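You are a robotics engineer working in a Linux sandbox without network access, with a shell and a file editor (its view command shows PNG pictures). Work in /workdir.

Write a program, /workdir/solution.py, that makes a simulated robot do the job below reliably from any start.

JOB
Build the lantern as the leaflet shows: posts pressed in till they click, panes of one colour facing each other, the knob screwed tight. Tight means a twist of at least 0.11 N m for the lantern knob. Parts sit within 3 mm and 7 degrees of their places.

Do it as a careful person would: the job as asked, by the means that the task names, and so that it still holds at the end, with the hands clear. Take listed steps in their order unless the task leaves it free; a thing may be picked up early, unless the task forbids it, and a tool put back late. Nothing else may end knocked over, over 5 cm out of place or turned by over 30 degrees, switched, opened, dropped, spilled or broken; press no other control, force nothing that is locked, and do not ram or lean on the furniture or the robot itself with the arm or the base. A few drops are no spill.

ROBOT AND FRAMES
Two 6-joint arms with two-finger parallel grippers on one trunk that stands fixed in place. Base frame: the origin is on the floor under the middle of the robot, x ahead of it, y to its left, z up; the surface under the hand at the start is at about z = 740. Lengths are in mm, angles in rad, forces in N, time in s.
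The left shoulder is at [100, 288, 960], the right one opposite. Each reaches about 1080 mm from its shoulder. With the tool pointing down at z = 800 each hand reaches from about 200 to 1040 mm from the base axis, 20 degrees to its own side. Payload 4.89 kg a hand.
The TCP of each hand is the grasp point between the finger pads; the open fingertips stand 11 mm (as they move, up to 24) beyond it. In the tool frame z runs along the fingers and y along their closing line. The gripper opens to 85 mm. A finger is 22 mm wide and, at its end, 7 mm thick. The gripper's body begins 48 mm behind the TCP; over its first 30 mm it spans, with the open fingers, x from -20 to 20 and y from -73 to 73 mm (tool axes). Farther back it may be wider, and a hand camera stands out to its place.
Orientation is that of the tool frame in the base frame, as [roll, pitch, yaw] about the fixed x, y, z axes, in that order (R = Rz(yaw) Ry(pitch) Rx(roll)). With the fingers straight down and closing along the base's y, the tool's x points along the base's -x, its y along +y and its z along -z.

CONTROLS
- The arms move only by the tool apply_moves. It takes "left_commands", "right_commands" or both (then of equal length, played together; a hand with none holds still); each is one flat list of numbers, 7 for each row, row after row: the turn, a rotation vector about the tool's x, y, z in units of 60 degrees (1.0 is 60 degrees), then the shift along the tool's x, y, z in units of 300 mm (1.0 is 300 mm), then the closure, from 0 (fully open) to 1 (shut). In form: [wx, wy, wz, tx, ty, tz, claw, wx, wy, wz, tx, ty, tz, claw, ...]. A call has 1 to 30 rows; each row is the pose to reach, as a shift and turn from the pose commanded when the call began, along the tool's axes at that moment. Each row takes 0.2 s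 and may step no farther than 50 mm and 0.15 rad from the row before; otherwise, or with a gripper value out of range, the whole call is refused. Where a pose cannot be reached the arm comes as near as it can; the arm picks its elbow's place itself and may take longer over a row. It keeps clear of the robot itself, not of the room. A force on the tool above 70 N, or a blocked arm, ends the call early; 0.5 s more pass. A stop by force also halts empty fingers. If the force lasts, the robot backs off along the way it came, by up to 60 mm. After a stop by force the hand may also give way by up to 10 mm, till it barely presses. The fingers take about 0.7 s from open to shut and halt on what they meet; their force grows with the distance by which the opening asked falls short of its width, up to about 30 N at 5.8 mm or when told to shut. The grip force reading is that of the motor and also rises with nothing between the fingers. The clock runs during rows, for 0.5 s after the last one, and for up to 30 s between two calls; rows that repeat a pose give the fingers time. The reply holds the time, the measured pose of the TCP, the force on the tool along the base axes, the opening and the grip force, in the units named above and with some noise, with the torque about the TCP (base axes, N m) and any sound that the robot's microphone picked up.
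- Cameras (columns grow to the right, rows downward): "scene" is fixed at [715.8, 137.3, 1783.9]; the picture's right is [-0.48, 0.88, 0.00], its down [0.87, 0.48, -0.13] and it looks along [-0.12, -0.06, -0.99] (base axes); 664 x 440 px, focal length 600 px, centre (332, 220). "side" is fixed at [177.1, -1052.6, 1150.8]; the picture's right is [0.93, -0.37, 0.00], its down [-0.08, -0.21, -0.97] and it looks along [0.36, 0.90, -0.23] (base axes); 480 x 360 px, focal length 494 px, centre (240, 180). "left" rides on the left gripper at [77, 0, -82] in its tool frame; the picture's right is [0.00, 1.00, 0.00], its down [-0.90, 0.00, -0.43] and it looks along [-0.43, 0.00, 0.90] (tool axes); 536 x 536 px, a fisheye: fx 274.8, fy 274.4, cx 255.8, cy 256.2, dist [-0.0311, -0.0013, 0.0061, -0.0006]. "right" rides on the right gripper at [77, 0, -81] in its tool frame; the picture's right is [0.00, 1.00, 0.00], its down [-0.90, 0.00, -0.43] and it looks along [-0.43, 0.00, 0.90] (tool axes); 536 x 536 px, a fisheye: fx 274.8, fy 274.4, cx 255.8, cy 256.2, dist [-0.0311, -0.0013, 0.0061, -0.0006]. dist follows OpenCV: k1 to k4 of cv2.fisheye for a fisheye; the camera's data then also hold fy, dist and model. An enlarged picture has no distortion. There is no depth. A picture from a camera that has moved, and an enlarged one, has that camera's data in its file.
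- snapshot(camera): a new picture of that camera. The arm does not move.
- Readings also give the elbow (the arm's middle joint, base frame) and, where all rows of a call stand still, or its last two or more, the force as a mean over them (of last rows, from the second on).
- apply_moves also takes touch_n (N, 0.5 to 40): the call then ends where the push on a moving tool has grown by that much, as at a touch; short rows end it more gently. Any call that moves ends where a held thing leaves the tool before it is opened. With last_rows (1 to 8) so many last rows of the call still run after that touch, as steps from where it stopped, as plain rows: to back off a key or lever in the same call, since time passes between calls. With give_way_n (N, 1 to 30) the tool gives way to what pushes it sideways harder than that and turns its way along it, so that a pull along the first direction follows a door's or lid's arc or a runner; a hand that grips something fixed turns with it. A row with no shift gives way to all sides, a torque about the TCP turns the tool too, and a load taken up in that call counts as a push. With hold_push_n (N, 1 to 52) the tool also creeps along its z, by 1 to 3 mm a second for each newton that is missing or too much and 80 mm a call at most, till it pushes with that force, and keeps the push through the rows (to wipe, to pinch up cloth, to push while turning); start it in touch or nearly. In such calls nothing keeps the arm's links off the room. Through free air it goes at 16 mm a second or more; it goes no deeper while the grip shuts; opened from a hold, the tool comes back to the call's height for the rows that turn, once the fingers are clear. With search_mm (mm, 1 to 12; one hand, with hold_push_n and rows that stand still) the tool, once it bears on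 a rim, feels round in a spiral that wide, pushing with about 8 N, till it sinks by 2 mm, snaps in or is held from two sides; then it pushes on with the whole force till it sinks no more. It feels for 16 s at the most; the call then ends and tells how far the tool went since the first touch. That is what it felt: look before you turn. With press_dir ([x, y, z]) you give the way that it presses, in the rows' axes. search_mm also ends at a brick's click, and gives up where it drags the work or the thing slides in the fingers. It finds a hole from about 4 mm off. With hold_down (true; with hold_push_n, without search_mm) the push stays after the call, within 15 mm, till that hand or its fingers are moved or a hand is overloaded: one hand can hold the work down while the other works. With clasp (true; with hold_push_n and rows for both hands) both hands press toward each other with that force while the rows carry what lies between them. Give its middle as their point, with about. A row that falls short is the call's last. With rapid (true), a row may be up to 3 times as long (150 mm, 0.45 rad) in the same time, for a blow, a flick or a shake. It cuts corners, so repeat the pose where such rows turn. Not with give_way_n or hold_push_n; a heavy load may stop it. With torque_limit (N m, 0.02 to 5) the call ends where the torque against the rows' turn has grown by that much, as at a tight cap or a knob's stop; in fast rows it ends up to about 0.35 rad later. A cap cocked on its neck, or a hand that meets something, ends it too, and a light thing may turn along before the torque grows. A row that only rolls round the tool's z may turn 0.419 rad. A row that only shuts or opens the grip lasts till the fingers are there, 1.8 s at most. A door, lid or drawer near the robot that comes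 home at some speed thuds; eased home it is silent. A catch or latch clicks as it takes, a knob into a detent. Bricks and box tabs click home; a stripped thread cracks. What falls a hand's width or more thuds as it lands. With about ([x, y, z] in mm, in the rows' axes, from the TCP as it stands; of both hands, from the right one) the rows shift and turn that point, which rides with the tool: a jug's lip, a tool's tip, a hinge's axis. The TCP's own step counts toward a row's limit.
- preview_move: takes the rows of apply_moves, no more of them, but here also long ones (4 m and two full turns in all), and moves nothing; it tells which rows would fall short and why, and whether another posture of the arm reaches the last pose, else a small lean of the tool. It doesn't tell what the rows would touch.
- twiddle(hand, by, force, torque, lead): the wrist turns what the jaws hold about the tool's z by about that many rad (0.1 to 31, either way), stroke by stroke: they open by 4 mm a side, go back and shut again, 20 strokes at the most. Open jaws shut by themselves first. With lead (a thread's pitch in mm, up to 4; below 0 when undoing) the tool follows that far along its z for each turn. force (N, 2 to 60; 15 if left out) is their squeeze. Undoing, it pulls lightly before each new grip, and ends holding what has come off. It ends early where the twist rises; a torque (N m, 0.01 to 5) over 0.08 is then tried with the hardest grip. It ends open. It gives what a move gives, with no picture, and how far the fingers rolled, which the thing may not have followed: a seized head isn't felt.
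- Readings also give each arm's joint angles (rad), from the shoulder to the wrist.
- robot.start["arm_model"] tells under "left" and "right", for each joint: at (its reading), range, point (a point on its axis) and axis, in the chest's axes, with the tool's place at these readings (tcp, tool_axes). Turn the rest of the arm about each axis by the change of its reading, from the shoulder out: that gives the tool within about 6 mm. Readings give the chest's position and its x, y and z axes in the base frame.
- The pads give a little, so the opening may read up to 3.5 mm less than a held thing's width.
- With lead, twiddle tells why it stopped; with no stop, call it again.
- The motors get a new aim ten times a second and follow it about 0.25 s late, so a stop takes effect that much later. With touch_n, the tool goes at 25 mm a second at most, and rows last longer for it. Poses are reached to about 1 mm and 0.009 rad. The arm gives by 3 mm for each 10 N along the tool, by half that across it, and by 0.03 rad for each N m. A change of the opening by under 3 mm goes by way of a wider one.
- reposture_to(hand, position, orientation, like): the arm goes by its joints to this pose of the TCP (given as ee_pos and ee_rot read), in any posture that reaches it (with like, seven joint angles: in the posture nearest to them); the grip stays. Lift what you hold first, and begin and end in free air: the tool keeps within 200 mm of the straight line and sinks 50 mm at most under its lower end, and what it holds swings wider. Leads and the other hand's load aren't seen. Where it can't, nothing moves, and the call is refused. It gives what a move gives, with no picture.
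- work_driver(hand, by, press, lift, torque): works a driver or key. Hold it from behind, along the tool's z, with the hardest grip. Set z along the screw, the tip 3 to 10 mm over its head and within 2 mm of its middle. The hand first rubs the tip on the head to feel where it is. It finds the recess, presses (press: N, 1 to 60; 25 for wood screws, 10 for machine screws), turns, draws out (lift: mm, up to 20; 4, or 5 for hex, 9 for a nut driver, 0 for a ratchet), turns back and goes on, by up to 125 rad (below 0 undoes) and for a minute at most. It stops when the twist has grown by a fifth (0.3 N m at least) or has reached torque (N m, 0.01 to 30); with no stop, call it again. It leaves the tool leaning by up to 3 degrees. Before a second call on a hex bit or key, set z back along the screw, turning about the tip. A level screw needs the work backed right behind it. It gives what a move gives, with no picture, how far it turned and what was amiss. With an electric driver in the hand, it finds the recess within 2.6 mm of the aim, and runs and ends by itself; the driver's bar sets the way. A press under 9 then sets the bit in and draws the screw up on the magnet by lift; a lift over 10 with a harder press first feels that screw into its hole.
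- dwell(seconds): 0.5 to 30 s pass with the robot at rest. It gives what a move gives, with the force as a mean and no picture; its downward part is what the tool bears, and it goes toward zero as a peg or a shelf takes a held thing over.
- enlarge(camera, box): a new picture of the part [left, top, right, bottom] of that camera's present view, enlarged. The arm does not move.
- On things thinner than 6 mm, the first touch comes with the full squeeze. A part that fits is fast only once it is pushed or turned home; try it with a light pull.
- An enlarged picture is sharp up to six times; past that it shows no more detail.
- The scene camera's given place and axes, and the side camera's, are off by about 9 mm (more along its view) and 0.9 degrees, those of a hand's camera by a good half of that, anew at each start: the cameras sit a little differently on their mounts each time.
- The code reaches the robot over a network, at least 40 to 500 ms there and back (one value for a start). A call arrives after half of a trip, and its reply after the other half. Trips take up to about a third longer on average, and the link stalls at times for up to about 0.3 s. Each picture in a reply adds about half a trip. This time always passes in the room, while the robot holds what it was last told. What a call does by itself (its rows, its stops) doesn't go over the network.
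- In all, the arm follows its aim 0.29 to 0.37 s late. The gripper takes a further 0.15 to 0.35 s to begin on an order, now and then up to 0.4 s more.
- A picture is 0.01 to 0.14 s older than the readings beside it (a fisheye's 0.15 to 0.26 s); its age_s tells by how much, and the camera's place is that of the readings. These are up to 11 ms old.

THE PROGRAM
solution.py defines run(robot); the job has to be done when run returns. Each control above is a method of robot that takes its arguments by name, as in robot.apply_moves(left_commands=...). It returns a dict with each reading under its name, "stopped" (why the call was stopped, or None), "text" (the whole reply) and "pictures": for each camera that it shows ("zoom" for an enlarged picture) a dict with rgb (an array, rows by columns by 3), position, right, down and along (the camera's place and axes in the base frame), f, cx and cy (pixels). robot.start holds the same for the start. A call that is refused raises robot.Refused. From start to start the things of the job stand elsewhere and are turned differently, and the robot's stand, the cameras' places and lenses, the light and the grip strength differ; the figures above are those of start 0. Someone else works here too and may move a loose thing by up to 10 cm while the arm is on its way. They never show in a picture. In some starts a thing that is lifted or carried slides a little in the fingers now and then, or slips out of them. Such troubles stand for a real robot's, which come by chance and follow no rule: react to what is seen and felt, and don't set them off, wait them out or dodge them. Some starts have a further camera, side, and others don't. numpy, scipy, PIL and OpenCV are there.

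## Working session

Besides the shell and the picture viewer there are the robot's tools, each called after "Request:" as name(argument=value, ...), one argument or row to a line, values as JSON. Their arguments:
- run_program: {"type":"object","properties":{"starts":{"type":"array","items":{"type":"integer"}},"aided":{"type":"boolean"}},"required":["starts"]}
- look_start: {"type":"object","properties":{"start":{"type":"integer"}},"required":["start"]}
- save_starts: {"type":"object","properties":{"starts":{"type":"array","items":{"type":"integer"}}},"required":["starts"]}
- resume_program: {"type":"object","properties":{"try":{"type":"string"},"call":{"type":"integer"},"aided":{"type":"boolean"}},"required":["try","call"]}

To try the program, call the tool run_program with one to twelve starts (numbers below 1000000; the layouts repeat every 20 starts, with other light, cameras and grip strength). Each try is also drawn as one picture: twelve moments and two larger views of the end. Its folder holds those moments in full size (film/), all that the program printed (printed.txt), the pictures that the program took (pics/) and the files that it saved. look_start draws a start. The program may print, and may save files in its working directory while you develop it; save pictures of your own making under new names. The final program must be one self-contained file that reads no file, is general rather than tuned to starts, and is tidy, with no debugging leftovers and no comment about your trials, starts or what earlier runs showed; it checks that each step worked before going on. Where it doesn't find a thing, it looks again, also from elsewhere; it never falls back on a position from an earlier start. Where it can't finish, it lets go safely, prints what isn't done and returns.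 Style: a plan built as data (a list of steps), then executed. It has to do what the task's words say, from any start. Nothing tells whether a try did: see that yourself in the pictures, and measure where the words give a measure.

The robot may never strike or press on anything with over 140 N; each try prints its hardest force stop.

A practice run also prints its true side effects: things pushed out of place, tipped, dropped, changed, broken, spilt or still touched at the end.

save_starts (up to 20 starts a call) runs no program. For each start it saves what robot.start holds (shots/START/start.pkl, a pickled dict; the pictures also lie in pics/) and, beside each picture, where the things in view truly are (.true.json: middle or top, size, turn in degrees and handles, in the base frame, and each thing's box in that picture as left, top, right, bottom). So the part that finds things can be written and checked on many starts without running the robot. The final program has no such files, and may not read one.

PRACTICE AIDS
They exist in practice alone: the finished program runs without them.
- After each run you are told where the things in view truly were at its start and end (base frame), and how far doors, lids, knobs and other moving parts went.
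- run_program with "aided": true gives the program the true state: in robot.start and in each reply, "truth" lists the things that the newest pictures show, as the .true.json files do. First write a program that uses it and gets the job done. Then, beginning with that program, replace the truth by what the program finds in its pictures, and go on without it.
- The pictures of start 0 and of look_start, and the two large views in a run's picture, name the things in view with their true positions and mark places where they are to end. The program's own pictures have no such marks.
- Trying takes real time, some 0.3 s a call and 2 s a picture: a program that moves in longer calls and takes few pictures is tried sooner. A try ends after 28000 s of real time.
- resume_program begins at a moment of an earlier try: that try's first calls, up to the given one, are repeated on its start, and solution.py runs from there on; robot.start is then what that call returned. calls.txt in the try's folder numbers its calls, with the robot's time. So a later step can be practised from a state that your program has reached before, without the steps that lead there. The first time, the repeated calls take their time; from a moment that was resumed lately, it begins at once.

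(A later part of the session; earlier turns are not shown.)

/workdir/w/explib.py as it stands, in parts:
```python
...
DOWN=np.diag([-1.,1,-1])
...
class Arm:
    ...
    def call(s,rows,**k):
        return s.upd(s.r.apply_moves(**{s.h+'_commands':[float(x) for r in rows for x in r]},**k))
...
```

Request:
run_program(
  starts=[0],
  aided=true,
)

```text
start 0: the program ran to its end; ended at 375 s after 283 calls; force stops 0; side effects: none; picture: runs/005_start0/film.png
truly, at the start (base frame, mm): lantern base middle [663.0, 15.0, 755.0], turned -5.0 degrees; candle dish middle [485.0, 212.0, 748.0], turned -102.0 degrees; beeswax candle middle [478.0, 70.0, 769.0], turned -143.0 degrees; orange pane middle [602.0, 303.0, 794.0], turned -77.0 degrees; orange pane middle [691.0, 324.0, 794.0], turned -77.0 degrees; green pane middle [646.0, 314.0, 794.0], turned -77.0 degrees; green pane middle [736.0, 335.0, 794.0], turned -77.0 degrees; lantern frame middle [648.0, -160.0, 746.0], turned -25.0 degrees; lantern hood middle [482.0, -75.0, 769.0], turned 62.0 degrees; lantern post middle [612.0, 152.0, 806.0], turned -82.0 degrees; lantern post middle [658.0, 158.0, 806.0], turned -82.0 degrees; lantern post middle [703.0, 165.0, 806.0], turned -82.0 degrees; lantern post middle [749.0, 171.0, 806.0], turned -82.0 degrees; lantern knob middle [731.0, -291.0, 754.0], turned 136.0 degrees; pane holder middle [669.0, 319.0, 752.0], turned 13.0 degrees; post holder middle [680.0, 162.0, 748.0], turned 8.0 degrees
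truly, at the end (base frame, mm): lantern base middle [685.0, -22.0, 755.0], turned -31.0 degrees; candle dish middle [685.0, -22.0, 774.0], turned -128.0 degrees; beeswax candle middle [685.0, -21.0, 799.0], turned -170.0 degrees; orange pane middle [660.0, -64.0, 815.0], turned -31.0 degrees; orange pane middle [772.0, -71.0, 758.0], turned -171.0 degrees; green pane middle [727.0, 24.0, 815.0], turned -94.0 degrees; green pane middle [587.0, 55.0, 755.0], turned -79.0 degrees; lantern frame middle [641.0, -170.0, 746.0], turned -26.0 degrees; lantern hood middle [499.0, 30.0, 769.0], turned -152.0 degrees; lantern post middle [701.0, -88.0, 816.0], turned -121.0 degrees; lantern post middle [619.0, -39.0, 816.0], turned -121.0 degrees; lantern post middle [751.0, -6.0, 816.0], turned -121.0 degrees; lantern post middle [668.0, 44.0, 816.0], turned -120.0 degrees; lantern knob middle [662.0, 14.0, 780.0], turned 7.0 degrees; post holder middle [680.0, 161.0, 748.0], turned 8.0 degrees; lantern leaflet middle [920.0, -56.0, 873.0], turned -92.0 degrees
lled: 2.269', 'strokes: 2', 'stopped: the grip shut on nothing']
knob open t 373.8 p [662.7  13.8 941.3] rot [ 3.000e-02 -1.200e-01  4.959e+01] w 49.7 g 0.0 F [ 0.2 -0.3  0.5] T [ 0.   -0.02  0.04] stop None
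      []
[{'name': 'lantern base', 'centre': [685.0, -22.0, 755.0], 'size': [130.0, 130.0, 31.0], 'yaw': -31.0, 'tilt': 0, 'foot_top_z': [740.0, 771.0]}, {'name': 'candle dish', 'centre': [685.0, -22.0, 774.0], 'size': [50.0, 50.0, 16.0], 'yaw': -128.0, 'tilt': 0, 'foot_top_z': [766.0, 782.0]}, {'name': 'beeswax candle', 'centre': [685.0, -21.0, 799.0], 'size': [40.0, 40.0, 59.0], 'yaw': -170.0, 'tilt': 0, 'foot_top_z': [770.0, 829.0]}, {'name': 'orange pane', 'centre': [660.0, -64.0, 815.0], 'size': [87.0, 3.0, 98.0], 'yaw': -31.0, 'tilt': 0, 'foot_top_z': [766.0, 864.0]}, {'name': 'orange pane', 'centre': [772.0, -71.0, 758.0], 'size': [87.0, 3.0, 98.0], 'yaw': -171.0, 'tilt': 100, 'foot_top_z': [740.0, 776.0]}, {'name': 'green pane', 'centre': [727.0, 24.0, 815.0], 'size': [87.0, 3.0, 98.0], 'yaw': -94.0, 'tilt': 17, 'foot_top_z': [763.0, 866.0]}, {'name': 'green pane', 'centre': [587.0, 55.0, 755.0], 'size': [87.0, 3.0, 98.0], 'yaw': -79.0, 'tilt': 75, 'foot_top_z': [740.0, 771.0]}, {'name': 'lantern frame', 'centre': [641.0, -170.0, 746.0], 'size': [130.0, 130.0, 13.0], 'yaw': -26.0, 'tilt': 0, 'foot_top_z': [740.0, 753.0]}, {'name': 'lantern hood', 'centre': [499.0, 30.0, 769.0], 'size': [84.0, 84.0, 58.0], 'yaw': -152.0, 'tilt': 0, 'foot_top_z': [740.0, 798.0]}, {'name': 'lantern post', 'centre': [701.0, -88.0, 816.0], 'size': [16.0, 16.0, 119.0], 'yaw': -121.0, 'tilt': 0, 'foot_top_z': [756.0, 875.0]}, {'name': 'lantern post', 'centre': [619.0, -39.0, 816.0], 'size': [16.0, 16.0, 119.0], 'yaw': -121.0, 'tilt': 0, 'foot_top_z': [756.0, 875.0]}, {'name': 'lantern post', 'centre': [751.0, -6.0, 816.0], 'size': [16.0, 16.0, 119.0], 'yaw': -121.0, 'tilt': 0, 'foot_top_z': [756.0, 875.0]}, {'name': 'lantern post', 'centre': [668.0, 44.0, 816.0], 'size': [16.0, 16.0, 119.0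], 'yaw': -120.0, 'tilt': 0, 'foot_top_z': [756.0, 875.0]}, {'name': 'lantern knob', 'centre': [662.0, 14.0, 780.0], 'size': [27.0, 27.0, 28.0], 'yaw': 7.0, 'tilt': 0, 'foot_top_z': [766.0, 794.0]}, {'name': 'post holder', 'centre': [680.0, 161.0, 748.0], 'size': [180.0, 44.0, 17.0], 'yaw': 8.0, 'tilt': 0, 'foot_top_z': [740.0, 757.0]}, {'name': 'lantern leaflet', 'centre': [920.0, -56.0, 873.0], 'size': [420.0, 193.0, 265.0], 'yaw': -92.0, 'tilt': 0, 'foot_top_z': [740.0, 1005.0]}]
```

```bash
cd /workdir; grep -v "^ *\[\]" runs/005_start0/printed.txt | cut -c1-230 | head -230
```

```text
   err [ 2.   0.8 -1.3] [ 0.03  0.11 -0.02]
   err [ 0.3 -0.1  0.8] [ 0.03 -0.   -0.02]
   err [-0.4  0.8 -0.3] [ 0.03 -0.   -0.02]
   err [-0.6  0.1 -0.1] [0.03 0.11 0.02]
dish at t 11.0 p [484.4 212.1 767.9] rot [0.03 0.11 0.02] w 66.4 g 0.0 F [ 0.2 -0.1  1. ] T [0.05 0.01 0.01] stop None
dish grip t 13.1 p [484.6 212.1 768.1] rot [0.09 0.11 0.02] w 49.2 g 29.9 F [-0.3  1.  -0.6] T [-0.02  0.03  0.01] stop None
dish lift t 14.3 p [484.1 212.2 797.4] rot [0.03 0.11 0.02] w 49.2 g 29.8 F [-0.2  0.6 -0.7] T [ 0.01 -0.03 -0.02] stop None
dish up t 16.2 p [ 484.8  211.6 1001. ] rot [0.09 0.11 0.02] w 49.2 g 29.7 F [ 1.1 -0.2 -0.7] T [-0.01  0.    0.04] stop None
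   err [ 1.7 -2.3 -0.4] [-0.32 -0.4  -0.02]
   err [-0.9  0.2  0.6] [ 0.09 -0.17 -0.03]
   err [ 0.2  0.9 -0.3] [-0.09  0.34 -0.03]
dish down (want 793.5) t 25.0 p [662.4  14.7 793.9] rot [ 0.15 -0.23 -0.03] w 49.2 g 29.7 F [0.4 0.1 0.3] T [-0.04  0.   -0.01] stop stopped in row 3 (left hand): the force on the tool changed by as much as was asked; the commande
      ["stopped in row 3 (left hand): the force on the tool changed by as much as was asked; the commanded pose now lies on the row's line, as far along as the tool got"]
dish open t 26.3 p [662.4  14.7 793.9] rot [ 0.15 -0.23 -0.03] w 62.8 g 0.1 F [-0.4 -0.4 -0.6] T [-0.01  0.    0.01] stop None
   err [-2.2 -1.9 -0.1] [0.09 0.29 0.03]
   err [-0.4  0.8 -0.1] [-0.09 -0.4   0.02]
   err [ 0.6 -0.7  1.4] [ 0.09  0.29 -0.02]
   err [ 0.2 -0.1  0.1] [-0.09 -0.29  0.03]
candle at t 36.2 p [478.2  69.9 787.1] rot [-0.09 -0.29  0.03] w 59.8 g 0.0 F [0.1 0.6 0.1] T [-0.02  0.02  0.02] stop None
candle grip t 38.1 p [478.2  69.9 787.2] rot [-0.09 -0.29  0.03] w 39.5 g 29.5 F [0.6 0.3 0.5] T [0.   0.01 0.02] stop None
candle lift t 39.4 p [476.9  70.4 817.3] rot [ 0.38 -0.06  0.02] w 39.5 g 29.6 F [-0.1  0.7 -0.8] T [-0.01 -0.02 -0.03] stop None
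candle up t 41.1 p [479.2  71.7 998.7] rot [-0.09  0.11 -0.03] w 39.5 g 29.7 F [ 0.4  0.3 -0.3] T [-0.01  0.01  0.  ] stop None
   err [0.4 1.1 2.1] [-0.09  0.   -0.03]
   err [ 0.  -0.4 -0.2] [-0.09  0.11 -0.03]
   err [-0.4  0.4  0.1] [ 0.21 -0.4   0.02]
candle down (want 816.5) t 49.7 p [663.8  14.3 817.2] rot [0.02 0.11 0.03] w 39.5 g 29.6 F [0.4 0.  2.2] T [ 0.   -0.01  0.01] stop stopped in row 5 (left hand): the force on the tool changed by as much as was asked; the commanded
      ["stopped in row 5 (left hand): the force on the tool changed by as much as was asked; the commanded pose now lies on the row's line, as far along as the tool got"]
candle open t 51.0 p [663.8  14.3 817.2] rot [0.02 0.11 0.03] w 55.4 g 0.1 F [-0.7 -0.1 -0.3] T [ 0.01 -0.01  0.01] stop None
   err [-0.3 -0.4  0.9] [-0.05  0.11  0.06]
   err [ 0.6 -0.1  0.3] [-0.11  0.1   0.06]
   err [-0.3  0.7  0.3] [ 0.15 -0.38 -0.  ]
   err [ 1.2 -0.3  0.5] [-0.11  0.1  -0.  ]
post at t 60.1 p [613.2 151.1 845.5] rot [-0.1   0.11  8.  ] w 34.4 g 0.0 F [ 0.  -0.4 -0.6] T [-0.06  0.01  0.01] stop None
post grip t 61.6 p [613.2 151.2 845.5] rot [0.02 0.12 8.  ] w 16.0 g 29.4 F [ 0.1 -0.2 -0.3] T [ 0.   -0.05  0.01] stop None
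post lift t 62.9 p [611.1 150.3 873.5] rot [0.02 0.12 8.  ] w 16.0 g 29.9 F [ 0.5 -0.4  0. ] T [-0.02  0.01  0.01] stop None
post up t 64.3 p [ 612.1  151.2 1000.7] rot [0.26 0.02 8.  ] w 16.0 g 29.7 F [ 0.2 -0.5 -1.3] T [0.01 0.04 0.01] stop None
   err [-0.14 -1.22  0.  ] [-0.09  0.01 -0.43]
   err [-0.64 -0.02 -0.3 ] [ 0.02 -0.    0.08]
   err [0.26 0.28 0.7 ] [0.03 0.11 0.08]
post down (want 853.5) t 73.0 p [707.6 -37.3 854.6] rot [-0.09 -0.05 -5.02] w 16.0 g 29.5 F [ 0.4 -0.1 -0.4] T [-0.03 -0.06 -0.01] stop stopped in row 4 (left hand): the force on the tool changed by as much as was asked; the comma
      ['heard: snap', "stopped in row 4 (left hand): the force on the tool changed by as much as was asked; the commanded pose now lies on the row's line, as far along as the tool got"]
  press t 74.5 p [707.3 -37.2 854.6] rot [-0.1  -0.23 -4.96] w 16.0 g 29.7 F [ 3.9 -0.2  7.1] T [0.02 0.02 0.  ] stop None
  press t 76.0 p [707.3 -37.2 854.6] rot [-0.1  -0.23 -4.96] w 16.0 g 29.9 F [ 0.8  0.4 13.5] T [ 0.03  0.05 -0.04] stop None
  press t 77.5 p [707.3 -37.3 854.5] rot [-0.1  -0.28 -4.96] w 16.0 g 29.5 F [-0.7  2.  22.3] T [0.07 0.1  0.01] stop None
post open t 79.6 p [707.2 -37.3 854.5] rot [-0.11 -0.4  -5.02] w 34.3 g 0.0 F [0.4 0.5 0.9] T [-0.02 -0.01  0.  ] stop None
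   err [1.8 1.  0.9] [0.05 0.3  0.11]
   err [ 0.8  0.3 -0.2] [ 0.36 -0.24  0.11]
   err [ 0.  -0.2 -0.1] [0.06 0.24 0.11]
   err [-0.6 -0.1  0.1] [ 0.36 -0.24  0.11]
post at t 88.9 p [657.4 157.3 845.1] rot [ 0.34 -0.26  8.11] w 34.3 g 0.1 F [-0.5 -0.1 -0.4] T [0.01 0.   0.  ] stop None
post grip t 90.2 p [657.4 157.3 845.2] rot [ 0.34 -0.26  8.11] w 16.1 g 29.2 F [1.  0.4 0.5] T [ 0.01 -0.04  0.01] stop None
post lift t 91.5 p [657.7 157.7 875.5] rot [0.08 0.18 8.06] w 16.1 g 30.6 F [ 0.  -0.8 -1. ] T [0.03 0.   0.  ] stop None
post up t 93.2 p [657.7 157.6 999.4] rot [-0.33  0.09  8.11] w 16.1 g 29.6 F [0.4 0.2 0.1] T [-0.03  0.01  0.03] stop None
   err [ 0.18 -0.66  0.8 ] [-0.21  0.02 -0.09]
   err [ 1.18  0.64 -0.9 ] [-0.19  0.13 -0.09]
   err [ 0.18  0.34 -0.3 ] [-0.19  0.13 -0.09]
post down (want 853.5) t 101.7 p [610.7 -28.7 854.2] rot [ 0.08 -0.29 -5.19] w 16.1 g 29.5 F [-0.5  0.   0.3] T [-0.01  0.03  0.04] stop stopped in row 4 (left hand): the force on the tool changed by as much as was asked; the comm
      ['heard: snap', "stopped in row 4 (left hand): the force on the tool changed by as much as was asked; the commanded pose now lies on the row's line, as far along as the tool got"]
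  press t 103.2 p [610.8 -28.7 854.2] rot [ 0.08 -0.18 -5.19] w 16.1 g 29.9 F [-3.9  0.6  9.5] T [0.02 0.1  0.04] stop None
  press t 104.6 p [610.7 -28.8 854.2] rot [ 0.08 -0.29 -5.08] w 16.1 g 29.7 F [-2.2  1.3 14.4] T [0.08 0.18 0.04] stop None
  press t 106.1 p [611.  -28.9 853.7] rot [ 0.31 -0.3  -5.08] w 16.1 g 30.2 F [-7.6  2.2 25.9] T [0.01 0.13 0.02] stop None
post open t 107.8 p [610.8 -28.8 853.5] rot [ 0.31 -0.3  -5.08] w 34.6 g 0.0 F [0.3 0.4 0.2] T [ 0.    0.03 -0.01] stop None
   err [0.3 1.7 0.2] [ 0.23 -0.14 -0.17]
   err [-0.6  0.2  0.3] [-0.12  0.21  0.28]
   err [ 0.7 -0.4 -0.3] [ 0.15 -0.38 -0.29]
   err [-0.8  0.3  0.7] [-0.05  0.11 -0.29]
post at t 117.2 p [702.2 164.7 845.7] rot [-0.04  0.11  7.71] w 34.6 g 0.1 F [ 0.9 -0.7  0.4] T [ 0.01 -0.01 -0.02] stop None
post grip t 118.6 p [702.3 164.7 845.7] rot [-0.04  0.11  7.71] w 15.9 g 29.5 F [-0.5  0.3 -0.2] T [ 0.01  0.   -0.03] stop None
post lift t 119.9 p [703.7 163.5 874.8] rot [-0.03  0.11  8.23] w 15.9 g 30.1 F [-0.4  0.2 -1. ] T [-0.02 -0.01  0.01] stop None
post up t 121.4 p [ 701.3  163.7 1000.3] rot [-0.08 -0.18  7.71] w 15.9 g 29.4 F [-0.2 -1.  -0.2] T [ 0.   -0.02  0.  ] stop None
   err [-0.98  0.36  0.6 ] [ 0.09 -0.01 -0.03]
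   err [ 0.22  0.16 -1.  ] [ 0.09 -0.01 -0.03]
   err [ 1.42 -0.24  0.6 ] [ 0.09 -0.01 -0.03]
post down (want 853.5) t 129.3 p [715.9  58.2 854.7] rot [-0.09  0.12 -4.9 ] w 15.9 g 29.8 F [-2.3  0.2 -1.3] T [ 0.03 -0.14 -0.06] stop stopped in row 4 (left hand): the force on the tool changed by as much as was asked; the comm
      ['heard: snap', "stopped in row 4 (left hand): the force on the tool changed by as much as was asked; the commanded pose now lies on the row's line, as far along as the tool got"]
  press t 130.7 p [716.9  58.3 854.6] rot [-0.07  0.52 -5.02] w 15.9 g 29.9 F [-4.2  2.2  7.1] T [ 0.02  0.13 -0.16] stop None
  press t 132.2 p [716.5  58.3 854.5] rot [-0.08  0.23 -5.02] w 15.9 g 29.6 F [-3.8  2.1 13.5] T [ 0.07  0.12 -0.13] stop None
  press t 133.7 p [717.3  58.1 854.3] rot [-0.09  0.12 -4.9 ] w 15.9 g 29.9 F [-6.   4.7 21.1] T [ 0.07  0.14 -0.06] stop None
post open t 135.8 p [717.   58.2 854.3] rot [-0.1  -0.11 -4.9 ] w 34.3 g 0.1 F [ 0.1 -0.3 -0.1] T [-0.02 -0.01 -0.02] stop None
   err [-0.2 -0.2 -1.4] [0.19 0.14 0.06]
   err [0.1 0.3 0.8] [-0.16 -0.31  0.11]
   err [-0.5 -0.2  0. ] [ 0.28 -0.08 -0.4 ]
   err [ 0.1 -0.8 -0.1] [-0.16 -0.31  0.11]
post at t 144.8 p [749.1 169.6 844.9] rot [-0.19 -0.3   8.11] w 34.3 g 0.0 F [ 0.1 -0.5  0.4] T [-0.03  0.03  0.02] stop None
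post grip t 146.1 p [749.1 169.5 844.8] rot [-0.19 -0.3   8.11] w 16.0 g 30.1 F [0.  0.  0.9] T [0.01 0.02 0.04] stop None
post lift t 147.5 p [749.4 172.1 875.1] rot [0.06 0.41 8.11] w 16.0 g 29.9 F [ 0.7  0.8 -0.7] T [0.02 0.   0.02] stop None
post up t 149.0 p [ 747.5  171.2 1000.6] rot [0.03 0.   8.11] w 16.0 g 29.4 F [-0.7  0.1 -0.9] T [-0.01  0.04 -0.02] stop None
   err [0.74 0.52 3.3 ] [ 0.05 -0.41 -0.09]
   err [ 0.54 -0.68 -1.6 ] [-0.09  0.01 -0.09]
   err [-0.06  0.02 -0.5 ] [-0.09  0.01 -0.09]
post down (want 853.5) t 157.4 p [620.9  67.5 853.9] rot [ 0.2  -0.12 -5.13] w 16.0 g 29.6 F [0.6 0.  0.2] T [-0.01 -0.02 -0.03] stop stopped in row 4 (left hand): the force on the tool changed by as much as was asked; the command
      ['heard: snap', "stopped in row 4 (left hand): the force on the tool changed by as much as was asked; the commanded pose now lies on the row's line, as far along as the tool got"]
  press t 158.9 p [620.9  67.5 853.9] rot [ 0.2  -0.12 -5.13] w 16.0 g 29.7 F [0.2 2.8 8.4] T [ 0.03  0.05 -0.02] stop None
  press t 160.3 p [621.   67.5 853.9] rot [ 0.2  -0.12 -5.13] w 16.0 g 29.3 F [-3.5  1.9 15.8] T [ 0.06  0.15 -0.04] stop None
  press t 161.8 p [621.5  67.4 851.6] rot [ 0.2  -0.18 -5.02] w 16.0 g 29.8 F [-5.5  3.6 21.4] T [0.02 0.04 0.05] stop None
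post open t 163.5 p [621.4  67.4 851.5] rot [ 0.19 -0.3  -5.08] w 34.5 g 0.1 F [ 0.1  0.8 -0.7] T [-0.02 -0.01 -0.01] stop None
   err [ 0.5 -0.6 -1.2] [0.16 0.07 0.19]
   err [-0.3  0.8 -0.3] [ 0.11  0.05 -0.27]
   err [ 0.4 -0.1 -0.2] [0.22 0.07 0.19]
   err [0.8 0.6 0. ] [ 0.13 -0.06 -0.27]
pane at t 173.7 p [602.8 303.  833. ] rot [ 1.500e-01  4.000e-02 -7.727e+01] w 22.4 g 0.0 F [-0.1  1.1 -0.4] T [0.   0.03 0.01] stop None
pane grip t 174.9 p [602.6 303.  832.9] rot [  0.     0.16 -77.27] w 3.1 g 24.8 F [-1.5 -0.6  0.4] T [-0.02  0.09  0.07] stop None
pane lift t 176.4 p [602.8 302.1 862.2] rot [ 6.000e-02  1.100e-01 -7.681e+01] w 3.1 g 25.0 F [ 0.5 -0.2  0.8] T [-0.01  0.03 -0.02] stop None
pane up t 177.9 p [600.8 303.3 999.4] rot [-1.500e-01 -4.000e-02 -7.733e+01] w 3.1 g 24.9 F [ 0.   0.3 -0.7] T [ 0.   -0.01 -0.01] stop None
   err [-0.53  0.81  1.2 ] [-0.23 -0.27  0.08]
   err [0.27 0.31 0.6 ] [ 0.21 -0.02  0.08]
   err [-0.03 -1.29  0.  ] [-0.05  0.41 -0.43]
pane down (want 853.5) t 186.3 p [658.5 -33.8 952.4] rot [-0.01  0.52 -5.53] w 3.1 g 25.1 F [-1.2  0.6  0. ] T [ 0.08  0.04 -0.02] stop stopped in row 4 (left hand): the force on the tool changed by as much as was asked; the comma
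      ["stopped in row 4 (left hand): the force on the tool changed by as much as was asked; the commanded pose now lies on the row's line, as far along as the tool got"]
pane open t 188.2 p [658.9 -35.3 952.4] rot [-0.25  0.3  -5.53] w 14.8 g 0.2 F [-0.4 -0.9  1.2] T [-0.02  0.    0.01] stop None
   err [-0.8  1.8  1.4] [ 0.35  0.29 -0.21]
   err [ 0.8 -1.1  0. ] [-0.12 -0.    0.3 ]
   err [0.  1.2 0.2] [-0.05 -0.05 -0.21]
   err [ 0.4 -0.1 -0.1] [ 0.07 -0.31 -0.21]
pane at t 197.9 p [691.4 323.3 832.9] rot [  0.27  -0.22 -77.21] w 22.1 g 0.0 F [-0.1  0.7  1. ] T [ 0.   -0.04  0.01] stop None
pane grip t 199.4 p [691.7 323.4 833. ] rot [-1.50e-01 -4.00e-02 -7.71e+01] w 2.9 g 24.9 F [ 0.5  0.4 -0.7] T [ 0.01 -0.08  0.03] stop None
pane lift t 200.9 p [689.5 322.6 863. ] rot [-2.500e-01  4.000e-02 -7.721e+01] w 2.9 g 25.2 F [ 1.1 -0.4  0.3] T [0.   0.   0.01] stop None
pane up t 202.3 p [ 690.3  324.  1001.3] rot [  0.42   0.37 -77.21] w 2.9 g 25.1 F [0.6 0.1 0.1] T [0.   0.01 0.  ] stop None
   err [-0.37 -0.01 -0.1 ] [-0.11 -0.22  0.2 ]
   err [-0.07  0.09 -0.2 ] [-0.1  -0.11  0.2 ]
   err [-0.17  0.09  0.8 ] [ 0.28  0.2  -0.32]
pane down (want 853.5) t 210.6 p [666.8  62.  952.9] rot [ 0.3  -0.53 -5.42] w 2.9 g 24.4 F [ 3.1 -0.2  1.2] T [-0.03 -0.13 -0.05] stop stopped in row 4 (left hand): the force on the tool changed by as much as was asked; the comma
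      ["stopped in row 4 (left hand): the force on the tool changed by as much as was asked; the commanded pose now lies on the row's line, as far along as the tool got"]
pane open t 211.9 p [665.7  62.1 952.6] rot [ 0.1   0.11 -5.42] w 15.0 g 0.0 F [-0.1  0.7  0.9] T [0.02 0.02 0.  ] stop None
   err [0.7 1.2 0.5] [ 0.13 -0.06 -0.21]
   err [0.2 0.8 0.7] [ 0.13 -0.06 -0.21]
   err [-0.7  0.5 -0.4] [ 0.13 -0.06  0.3 ]
   err [ 0.1 -0.4  0. ] [-0.2   0.34 -0.21]
pane at t 221.6 p [646.1 313.  833. ] rot [ -0.4    0.16 -77.21] w 22.0 g 0.0 F [-1.1 -0.3  0.4] T [-0.01  0.   -0.01] stop None
pane grip t 223.1 p [646.1 313.  833.1] rot [ -0.3    0.08 -77.21] w 2.7 g 24.5 F [ 0.9 -1.   1. ] T [-0.03 -0.03  0.02] stop None
pane lift t 224.3 p [645.7 312.9 862.3] rot [-2.500e-01  4.000e-02 -7.721e+01] w 2.7 g 24.7 F [-0.3 -0.1 -0.5] T [0.   0.01 0.02] stop None
pane up t 225.8 p [646.7 312.3 999.7] rot [-4.00e-02 -2.10e-01 -7.67e+01] w 2.7 g 25.3 F [-0.7 -0.7 -0.9] T [ 0.03  0.02 -0.02] stop None
   err [ 0.09 -0.83 -1.5 ] [ 0.14 -0.33  0.01]
   err [ 0.09  0.57 -0.4 ] [0.18 0.08 0.13]
   err [-1.01 -0.03  0.5 ] [-0.38  0.24  0.18]
pane down (want 853.5) t 237.9 p [711.6  10.9 858.9] rot [ -0.31  -0.33 -95.43] w 2.7 g 24.9 F [-0.4  0.5  1.4] T [-0.02 -0.03  0.01] stop stopped in row 22 (left hand): the force on the tool changed by as much as was asked; the c
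      ["stopped in row 22 (left hand): the force on the tool changed by as much as was asked; the commanded pose now lies on the row's line, as far along as the tool got"]
pane open t 239.6 p [711.6  10.8 858.8] rot [ -0.24   0.27 -95.43] w 14.7 g 0.0 F [-0.3 -0.5 -0.6] T [-0.02  0.01  0.  ] stop None
   err [-0.5 -0.6 -0.5] [-0.16  0.18 -0.33]
   err [-0.6 -0.5 -0.5] [-0.16  0.18 -0.33]
   err [0.1 0.2 0.5] [ 0.07 -0.31  0.19]
   err [0.3 0.1 0.3] [ 0.02 -0.09  0.19]
pane at t 249.8 p [736.3 334.5 833.3] rot [ 8.000e-02 -6.000e-02 -7.681e+01] w 21.8 g 0.1 F [-1.  -0.4 -0.1] T [-0.01  0.01 -0.03] stop None
pane grip t 251.1 p [736.2 334.5 833.3] rot [ -0.4    0.16 -76.81] w 2.8 g 25.0 F [-0.9 -0.9 -0.2] T [-0.01  0.06 -0.03] stop None
pane lift t 252.4 p [737.3 334.1 862.5] rot [  0.32   0.46 -77.38] w 2.8 g 25.1 F [-0.2  1.4 -0.2] T [0.02 0.   0.  ] stop None
pane up t 254.0 p [735.  335.9 999.3] rot [ 3.000e-02 -2.000e-02 -7.681e+01] w 2.8 g 24.5 F [-0.6 -0.6 -0.3] T [-0.02  0.01  0.01] stop None
   err [-0.39  0.43  0.2 ] [-0.19 -0.19 -0.1 ]
   err [ 0.21 -0.07  0.9 ] [ 0.28 -0.12  0.41]
   err [ 0.31 -0.17  0.7 ] [-0.4   0.01 -0.16]
pane down (want 853.5) t 266.1 p [615.8  18.7 854.6] rot [  0.4    0.23 -95.32] w 2.8 g 24.8 F [-0.2  0.1  0.6] T [-0.06  0.02  0.01] stop stopped in row 22 (left hand): the force on the tool changed by as much as was asked; the c
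      ["stopped in row 22 (left hand): the force on the tool changed by as much as was asked; the commanded pose now lies on the row's line, as far along as the tool got"]
pane open t 267.3 p [615.8  18.8 854.6] rot [  0.4    0.23 -95.32] w 15.0 g 0.1 F [-0.7  1.1 -0.4] T [-0.01 -0.01  0.02] stop None
   err [-1.12 -0.72 -0.1 ] [ 0.34  0.1  -0.13]
   err [ 0.08  0.88 -0.1 ] [-0.09 -0.15 -0.07]
   err [ 0.48  0.08 -0.1 ] [-0.09 -0.15 -0.07]
   err [-0.12  0.88 -3.2 ] [ 0.71 -0.33  0.1 ]
frame at t 284.6 p [ 627.7 -202.4  760.8] rot [  0.77  -0.17 -24.9 ] w 56.3 g 3.4 F [-1.7 -3.2  8.3] T [-0.04 -0.01 -0.02] stop None
frame grip t 290.3 p [ 628.2 -200.4  763.8] rot [  1.4   -0.25 -24.79] w 24.3 g 19.4 F [-3.7  1.1 14.7] T [ 0.16 -0.1   0.  ] stop None
frame lift t 291.8 p [ 627.6 -204.   788.3] rot [ -0.51   0.53 -25.3 ] w 0.1 g 24.2 F [-0.7  0.8  0. ] T [-0.01 -0.01  0.03] stop None
frame up t 293.6 p [ 627.9 -203.3  999.5] rot [ -0.23  -0.07 -24.84] w 0.1 g 24.7 F [ 0.8  0.9 -0.7] T [ 0.02 -0.03  0.03] stop None
   err [ 0.94 -0.14  1.  ] [ 0.09 -0.01  0.2 ]
   err [-0.66  0.26  0.  ] [ 0.09 -0.01  0.2 ]
   err [-0.06 -0.64  0.1 ] [ 0.09 -0.01 -0.32]
frame down (want 889.5) t 301.5 p [658.1 -32.8 886.6] rot [ 0.1   0.11 -4.9 ] w 0.1 g 24.5 F [-0.1 -0.7  0.4] T [-0.01  0.04  0.  ] stop None
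frame open t 303.2 p [658.1 -32.8 886.4] rot [ 0.1   0.11 -4.9 ] w 50.0 g 0.1 F [-0.2 -0.5 -0.2] T [-0.04 -0.02 -0.01] stop None
   err [ 0.   0.6 -0.5] [-0.09  0.63  0.01]
   err [ 0.  -0.3  0.7] [-0.11 -0.4   0.01]
   err [-0.5  0.6 -0.5] [0.05 0.3  0.01]
   err [0.  0.1 0.5] [-0.16 -0.24  0.01]
hood at t 312.5 p [480.7 -75.1 792.5] rot [ -0.09  -0.28 -27.99] w 50.0 g 0.1 F [0.1 0.2 0.3] T [ 0.01 -0.02 -0.01] stop None
hood grip t 314.4 p [480.6 -75.1 792.6] rot [ -0.16  -0.26 -27.99] w 31.9 g 29.7 F [ 0.5 -0.4  0.2] T [0.   0.02 0.05] stop None
hood lift t 315.7 p [481.5 -74.6 820.5] rot [ -0.03   0.25 -27.99] w 31.9 g 29.3 F [-0.3  0.3 -1.5] T [0.   0.   0.01] stop None
hood up t 317.4 p [ 480.8  -77.4 1000.7] rot [  0.06   0.1  -27.99] w 31.9 g 29.5 F [ 0.4 -1.3 -0.5] T [-0.02  0.07 -0.01] stop None
   err [-0.6  0.9  1.9] [-0.04 -0.17 -0.03]
   err [-0.3 -0.1 -0.4] [-0.04 -0.17 -0.03]
   err [ 0.7  0.3 -1.2] [0.14 0.51 0.02]
hood down (want 922.5) t 325.2 p [663.3  14.7 927.6] rot [ 0.21  0.11 -5.13] w 31.9 g 29.7 F [ 0.8 -1.   0.7] T [0.02 0.   0.03] stop stopped in row 4 (right hand): the force on the tool changed by as much as was asked; the comman
      ["stopped in row 4 (right hand): the force on the tool changed by as much as was asked; the commanded pose now lies on the row's line, as far along as the tool got"]
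hood open t 326.5 p [663.2  14.4 927.9] rot [-0.33 -0.21 -5.19] w 50.5 g 1.3 F [ 0.2 -1.8  0.7] T [-0.07  0.04  0.  ] stop None
   err [ 2.5  1.  -0.7] [-0.02 -0.    0.02]
   err [0.  0.  0.4] [-0.02 -0.    0.02]
   err [-0.1  0.2  0.3] [-0.02 -0.    0.02]
   err [-0.9  0.   0. ] [-0.02 -0.    0.02]
knob at t 337.7 p [ 729.7 -291.1  772.5] rot [-0.02 -0.    0.02] w 44.9 g 0.1 F [-0.1  0.6  0.3] T [0.   0.02 0.  ] stop None
knob grip t 339.0 p [ 730.3 -291.1  772.3] rot [-0.02 -0.    0.02] w 26.7 g 29.7 F [0.1 0.2 0. ] T [ 0.02  0.01 -0.01] stop None
knob lift t 340.5 p [ 730.  -291.3  803.8] rot [-0.02 -0.    0.02] w 26.7 g 29.1 F [ 0.8  0.3 -1.3] T [ 0.   -0.01 -0.01] stop None
knob up t 342.3 p [ 732.5 -291.3 1019.2] rot [-0.02 -0.    0.02] w 26.7 g 29.8 F [-0.8 -0.3 -0.4] T [0.02 0.01 0.01] stop None
   err [1.5 1.3 0.3] [-0.02 -0.    0.02]
   err [-0.2 -0.9 -0.1] [-0.02 -0.    0.02]
   err [0.4 0.7 0.8] [-0.02 -0.    0.02]
knob down (want 949.0) t 350.8 p [662.2  14.1 944.9] rot [-0.02 -0.    0.02] w 26.7 g 29.5 F [ 0.4  1.  -0.3] T [-0.02  0.01  0.  ] stop None
twiddle t 372.3 p [662.7  13.7 941.2] rot [ 3.000e-02 -1.200e-01  4.959e+01] w 0.0 g 24.4 F [ 1.   0.3 -0.1] T [-0.03 -0.03  0.01] stop the grip shut on nothing
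      ['heard: thud', 'fingers rolled: 2.269', 'strokes: 2', 'stopped: the grip shut on nothing']
knob open t 373.8 p [662.7  13.8 941.3] rot [ 3.000e-02 -1.200e-01  4.959e+01] w 49.7 g 0.0 F [ 0.2 -0.3  0.5] T [ 0.   -0.02  0.04] stop None
[{'name': 'lantern base', 'centre': [685.0, -22.0, 755.0], 'size': [130.0, 130.0, 31.0], 'yaw': -31.0, 'tilt': 0, 'foot_top_z': [740.0, 771.0]}, {'name': 'candle dish', 'centre': [685.0, -22.0, 774.0], 'size': [50.0, 50.0, 16.0], 
```

View /workdir/runs/005_start0/film.png

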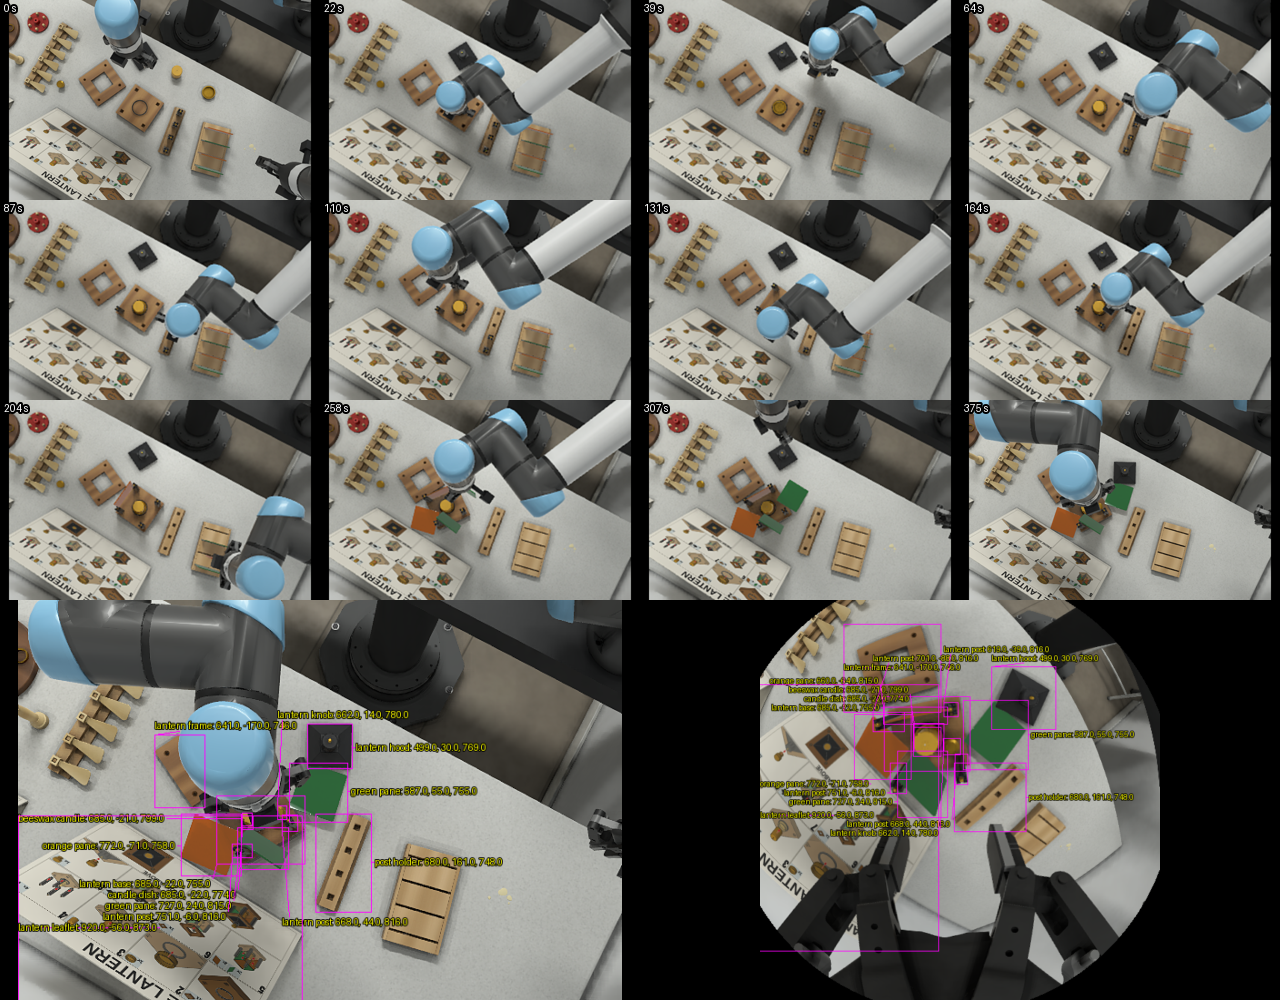

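```bash
cd /workdir; cat w/explib.py > solution.py; cat >> solution.py <<'E'
def run(robot):
    rng=np.random.default_rng(1); out=[]
    for hand,p0 in(('right',[620,-150,980]),('left',[620,250,980])):
        A=Arm(robot,hand)
        pc,Rc=A.p.copy(),A.R.copy()
        def cmd(p,R,hold=0):
            nonlocal pc,Rc
            d=Rc.T@(p-pc); w=Rot.from_matrix(Rc.T@R).as_rotvec()
            n=int(max(1,np.ceil(np.linalg.norm(d)/30),np.ceil(np.linalg.norm(w)/0.14)))
            rows=[[*(w*i/n/(np.pi/3)),*(d*i/n/300),0] for i in range(1,n+1)]
            r=A.call(rows+[rows[-1]]*hold); pc,Rc=p.copy(),R.copy()
            out.append((hand,pc,Rc,A.p,A.R,np.array(r[hand+'_joint angles']),r['t']))
        p0=np.array(p0,float)
        cmd(p0,DOWN); cmd(p0,DOWN); cmd(p0,DOWN,5)
        for k in range(2):
            for s in [1]*4+[-1]*8+[1]*4:
                cmd(pc+np.eye(3)[k]*s*.5,Rc)
        for k in range(3):
            for s in [1]*3+[-1]*5+[1]*2:
                cmd(pc,Rot.from_rotvec(np.eye(3)[k]*s*.004).as_matrix()@Rc)
        for k in range(25):
            sc=rng.choice([1,3,10,40]); cmd(p0+rng.normal(size=3)*sc,Rot.from_rotvec(rng.normal(size=3)*.002*sc).as_matrix()@DOWN); 
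            if k%4==0: cmd(pc,Rc,3)
        for k in range(6): cmd(pc-[0,0,10],Rc)
        cmd(np.array([500,np.sign(p0[1])*400,1050.]),DOWN)
    pickle.dump((out,robot.start['arm_model']),open('play.pkl','wb'))
E
```

```text
(no output)
```

Request:
run_program(
  starts=[0,3],
  aided=true,
)

```text
start 0: the program ran to its end; ended at 206 s after 208 calls; force stops 0; side effects: none; picture: runs/006_start0/film.png
truly, at the start (base frame, mm): lantern base middle [663.0, 15.0, 755.0], turned -5.0 degrees; candle dish middle [485.0, 212.0, 748.0], turned -102.0 degrees; beeswax candle middle [478.0, 70.0, 769.0], turned -143.0 degrees; orange pane middle [602.0, 303.0, 794.0], turned -77.0 degrees; orange pane middle [691.0, 324.0, 794.0], turned -77.0 degrees; green pane middle [646.0, 314.0, 794.0], turned -77.0 degrees; green pane middle [736.0, 335.0, 794.0], turned -77.0 degrees; lantern frame middle [648.0, -160.0, 746.0], turned -25.0 degrees; lantern hood middle [482.0, -75.0, 769.0], turned 62.0 degrees; lantern post middle [612.0, 152.0, 806.0], turned -82.0 degrees; lantern post middle [658.0, 158.0, 806.0], turned -82.0 degrees; lantern post middle [703.0, 165.0, 806.0], turned -82.0 degrees; lantern post middle [749.0, 171.0, 806.0], turned -82.0 degrees; lantern knob middle [731.0, -291.0, 754.0], turned 136.0 degrees; pane holder middle [669.0, 319.0, 752.0], turned 13.0 degrees; post holder middle [680.0, 162.0, 748.0], turned 8.0 degrees
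truly, at the end (base frame, mm): lantern base middle [663.0, 15.0, 755.0], turned -5.0 degrees; candle dish middle [485.0, 212.0, 748.0], turned -102.0 degrees; beeswax candle middle [478.0, 70.0, 769.0], turned -143.0 degrees; orange pane middle [602.0, 303.0, 794.0], turned -77.0 degrees; orange pane middle [691.0, 324.0, 794.0], turned -77.0 degrees; green pane middle [646.0, 314.0, 794.0], turned -77.0 degrees; green pane middle [736.0, 335.0, 794.0], turned -77.0 degrees; lantern frame middle [648.0, -160.0, 746.0], turned -25.0 degrees; lantern hood middle [482.0, -75.0, 769.0], turned 62.0 degrees; lantern post middle [612.0, 152.0, 806.0], turned -82.0 degrees; lantern post middle [658.0, 158.0, 806.0], turned -82.0 degrees; lantern post middle [703.0, 165.0, 806.0], turned -82.0 degrees; lantern post middle [749.0, 171.0, 806.0], turned -82.0 degrees; lantern knob middle [731.0, -291.0, 754.0], turned 136.0 degrees; carousel vane middle [538.0, -373.0, 763.0], turned 90.0 degrees; carousel vane middle [586.0, -373.0, 763.0], turned 90.0 degrees

start 3: the program ran to its end; ended at 259 s after 208 calls; force stops 0; side effects: none; picture: runs/006_start3/film.png
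truly, at the start (base frame, mm): lantern base middle [729.0, 74.0, 755.0], turned 25.0 degrees; candle dish middle [564.0, 122.0, 748.0], turned -12.0 degrees; beeswax candle middle [484.0, 169.0, 769.0], turned 112.0 degrees; orange pane middle [597.0, 326.0, 794.0], turned -54.0 degrees; orange pane middle [672.0, 380.0, 794.0], turned -54.0 degrees; green pane middle [634.0, 353.0, 794.0], turned -54.0 degrees; green pane middle [709.0, 406.0, 794.0], turned -54.0 degrees; lantern frame middle [669.0, -185.0, 746.0], turned 98.0 degrees; lantern hood middle [496.0, -24.0, 769.0], turned -15.0 degrees; lantern post middle [599.0, 234.0, 806.0], turned -90.0 degrees; lantern post middle [645.0, 234.0, 806.0], turned -90.0 degrees; lantern post middle [691.0, 234.0, 806.0], turned -90.0 degrees; lantern post middle [737.0, 234.0, 806.0], turned -90.0 degrees; lantern knob middle [497.0, -178.0, 754.0], turned 142.0 degrees; pane holder middle [653.0, 366.0, 752.0], turned 36.0 degrees; carousel vane middle [538.0, -323.0, 763.0], turned 90.0 degrees
truly, at the end (base frame, mm): lantern base middle [729.0, 74.0, 755.0], turned 25.0 degrees; candle dish middle [564.0, 122.0, 748.0], turned -12.0 degrees; beeswax candle middle [484.0, 169.0, 769.0], turned 112.0 degrees; orange pane middle [597.0, 326.0, 794.0], turned -54.0 degrees; orange pane middle [672.0, 380.0, 794.0], turned -54.0 degrees; green pane middle [634.0, 353.0, 794.0], turned -54.0 degrees; green pane middle [709.0, 406.0, 794.0], turned -54.0 degrees; lantern frame middle [669.0, -185.0, 746.0], turned 98.0 degrees; lantern hood middle [496.0, -24.0, 769.0], turned -15.0 degrees; lantern post middle [599.0, 234.0, 806.0], turned -90.0 degrees; lantern post middle [645.0, 234.0, 806.0], turned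 -90.0 degrees; lantern post middle [691.0, 234.0, 806.0], turned -90.0 degrees; lantern post middle [737.0, 234.0, 806.0], turned -90.0 degrees; lantern knob middle [497.0, -178.0, 754.0], turned 142.0 degrees; carousel vane middle [538.0, -323.0, 763.0], turned 90.0 degrees; carousel vane middle [586.0, -323.0, 763.0], turned 90.0 degrees
```

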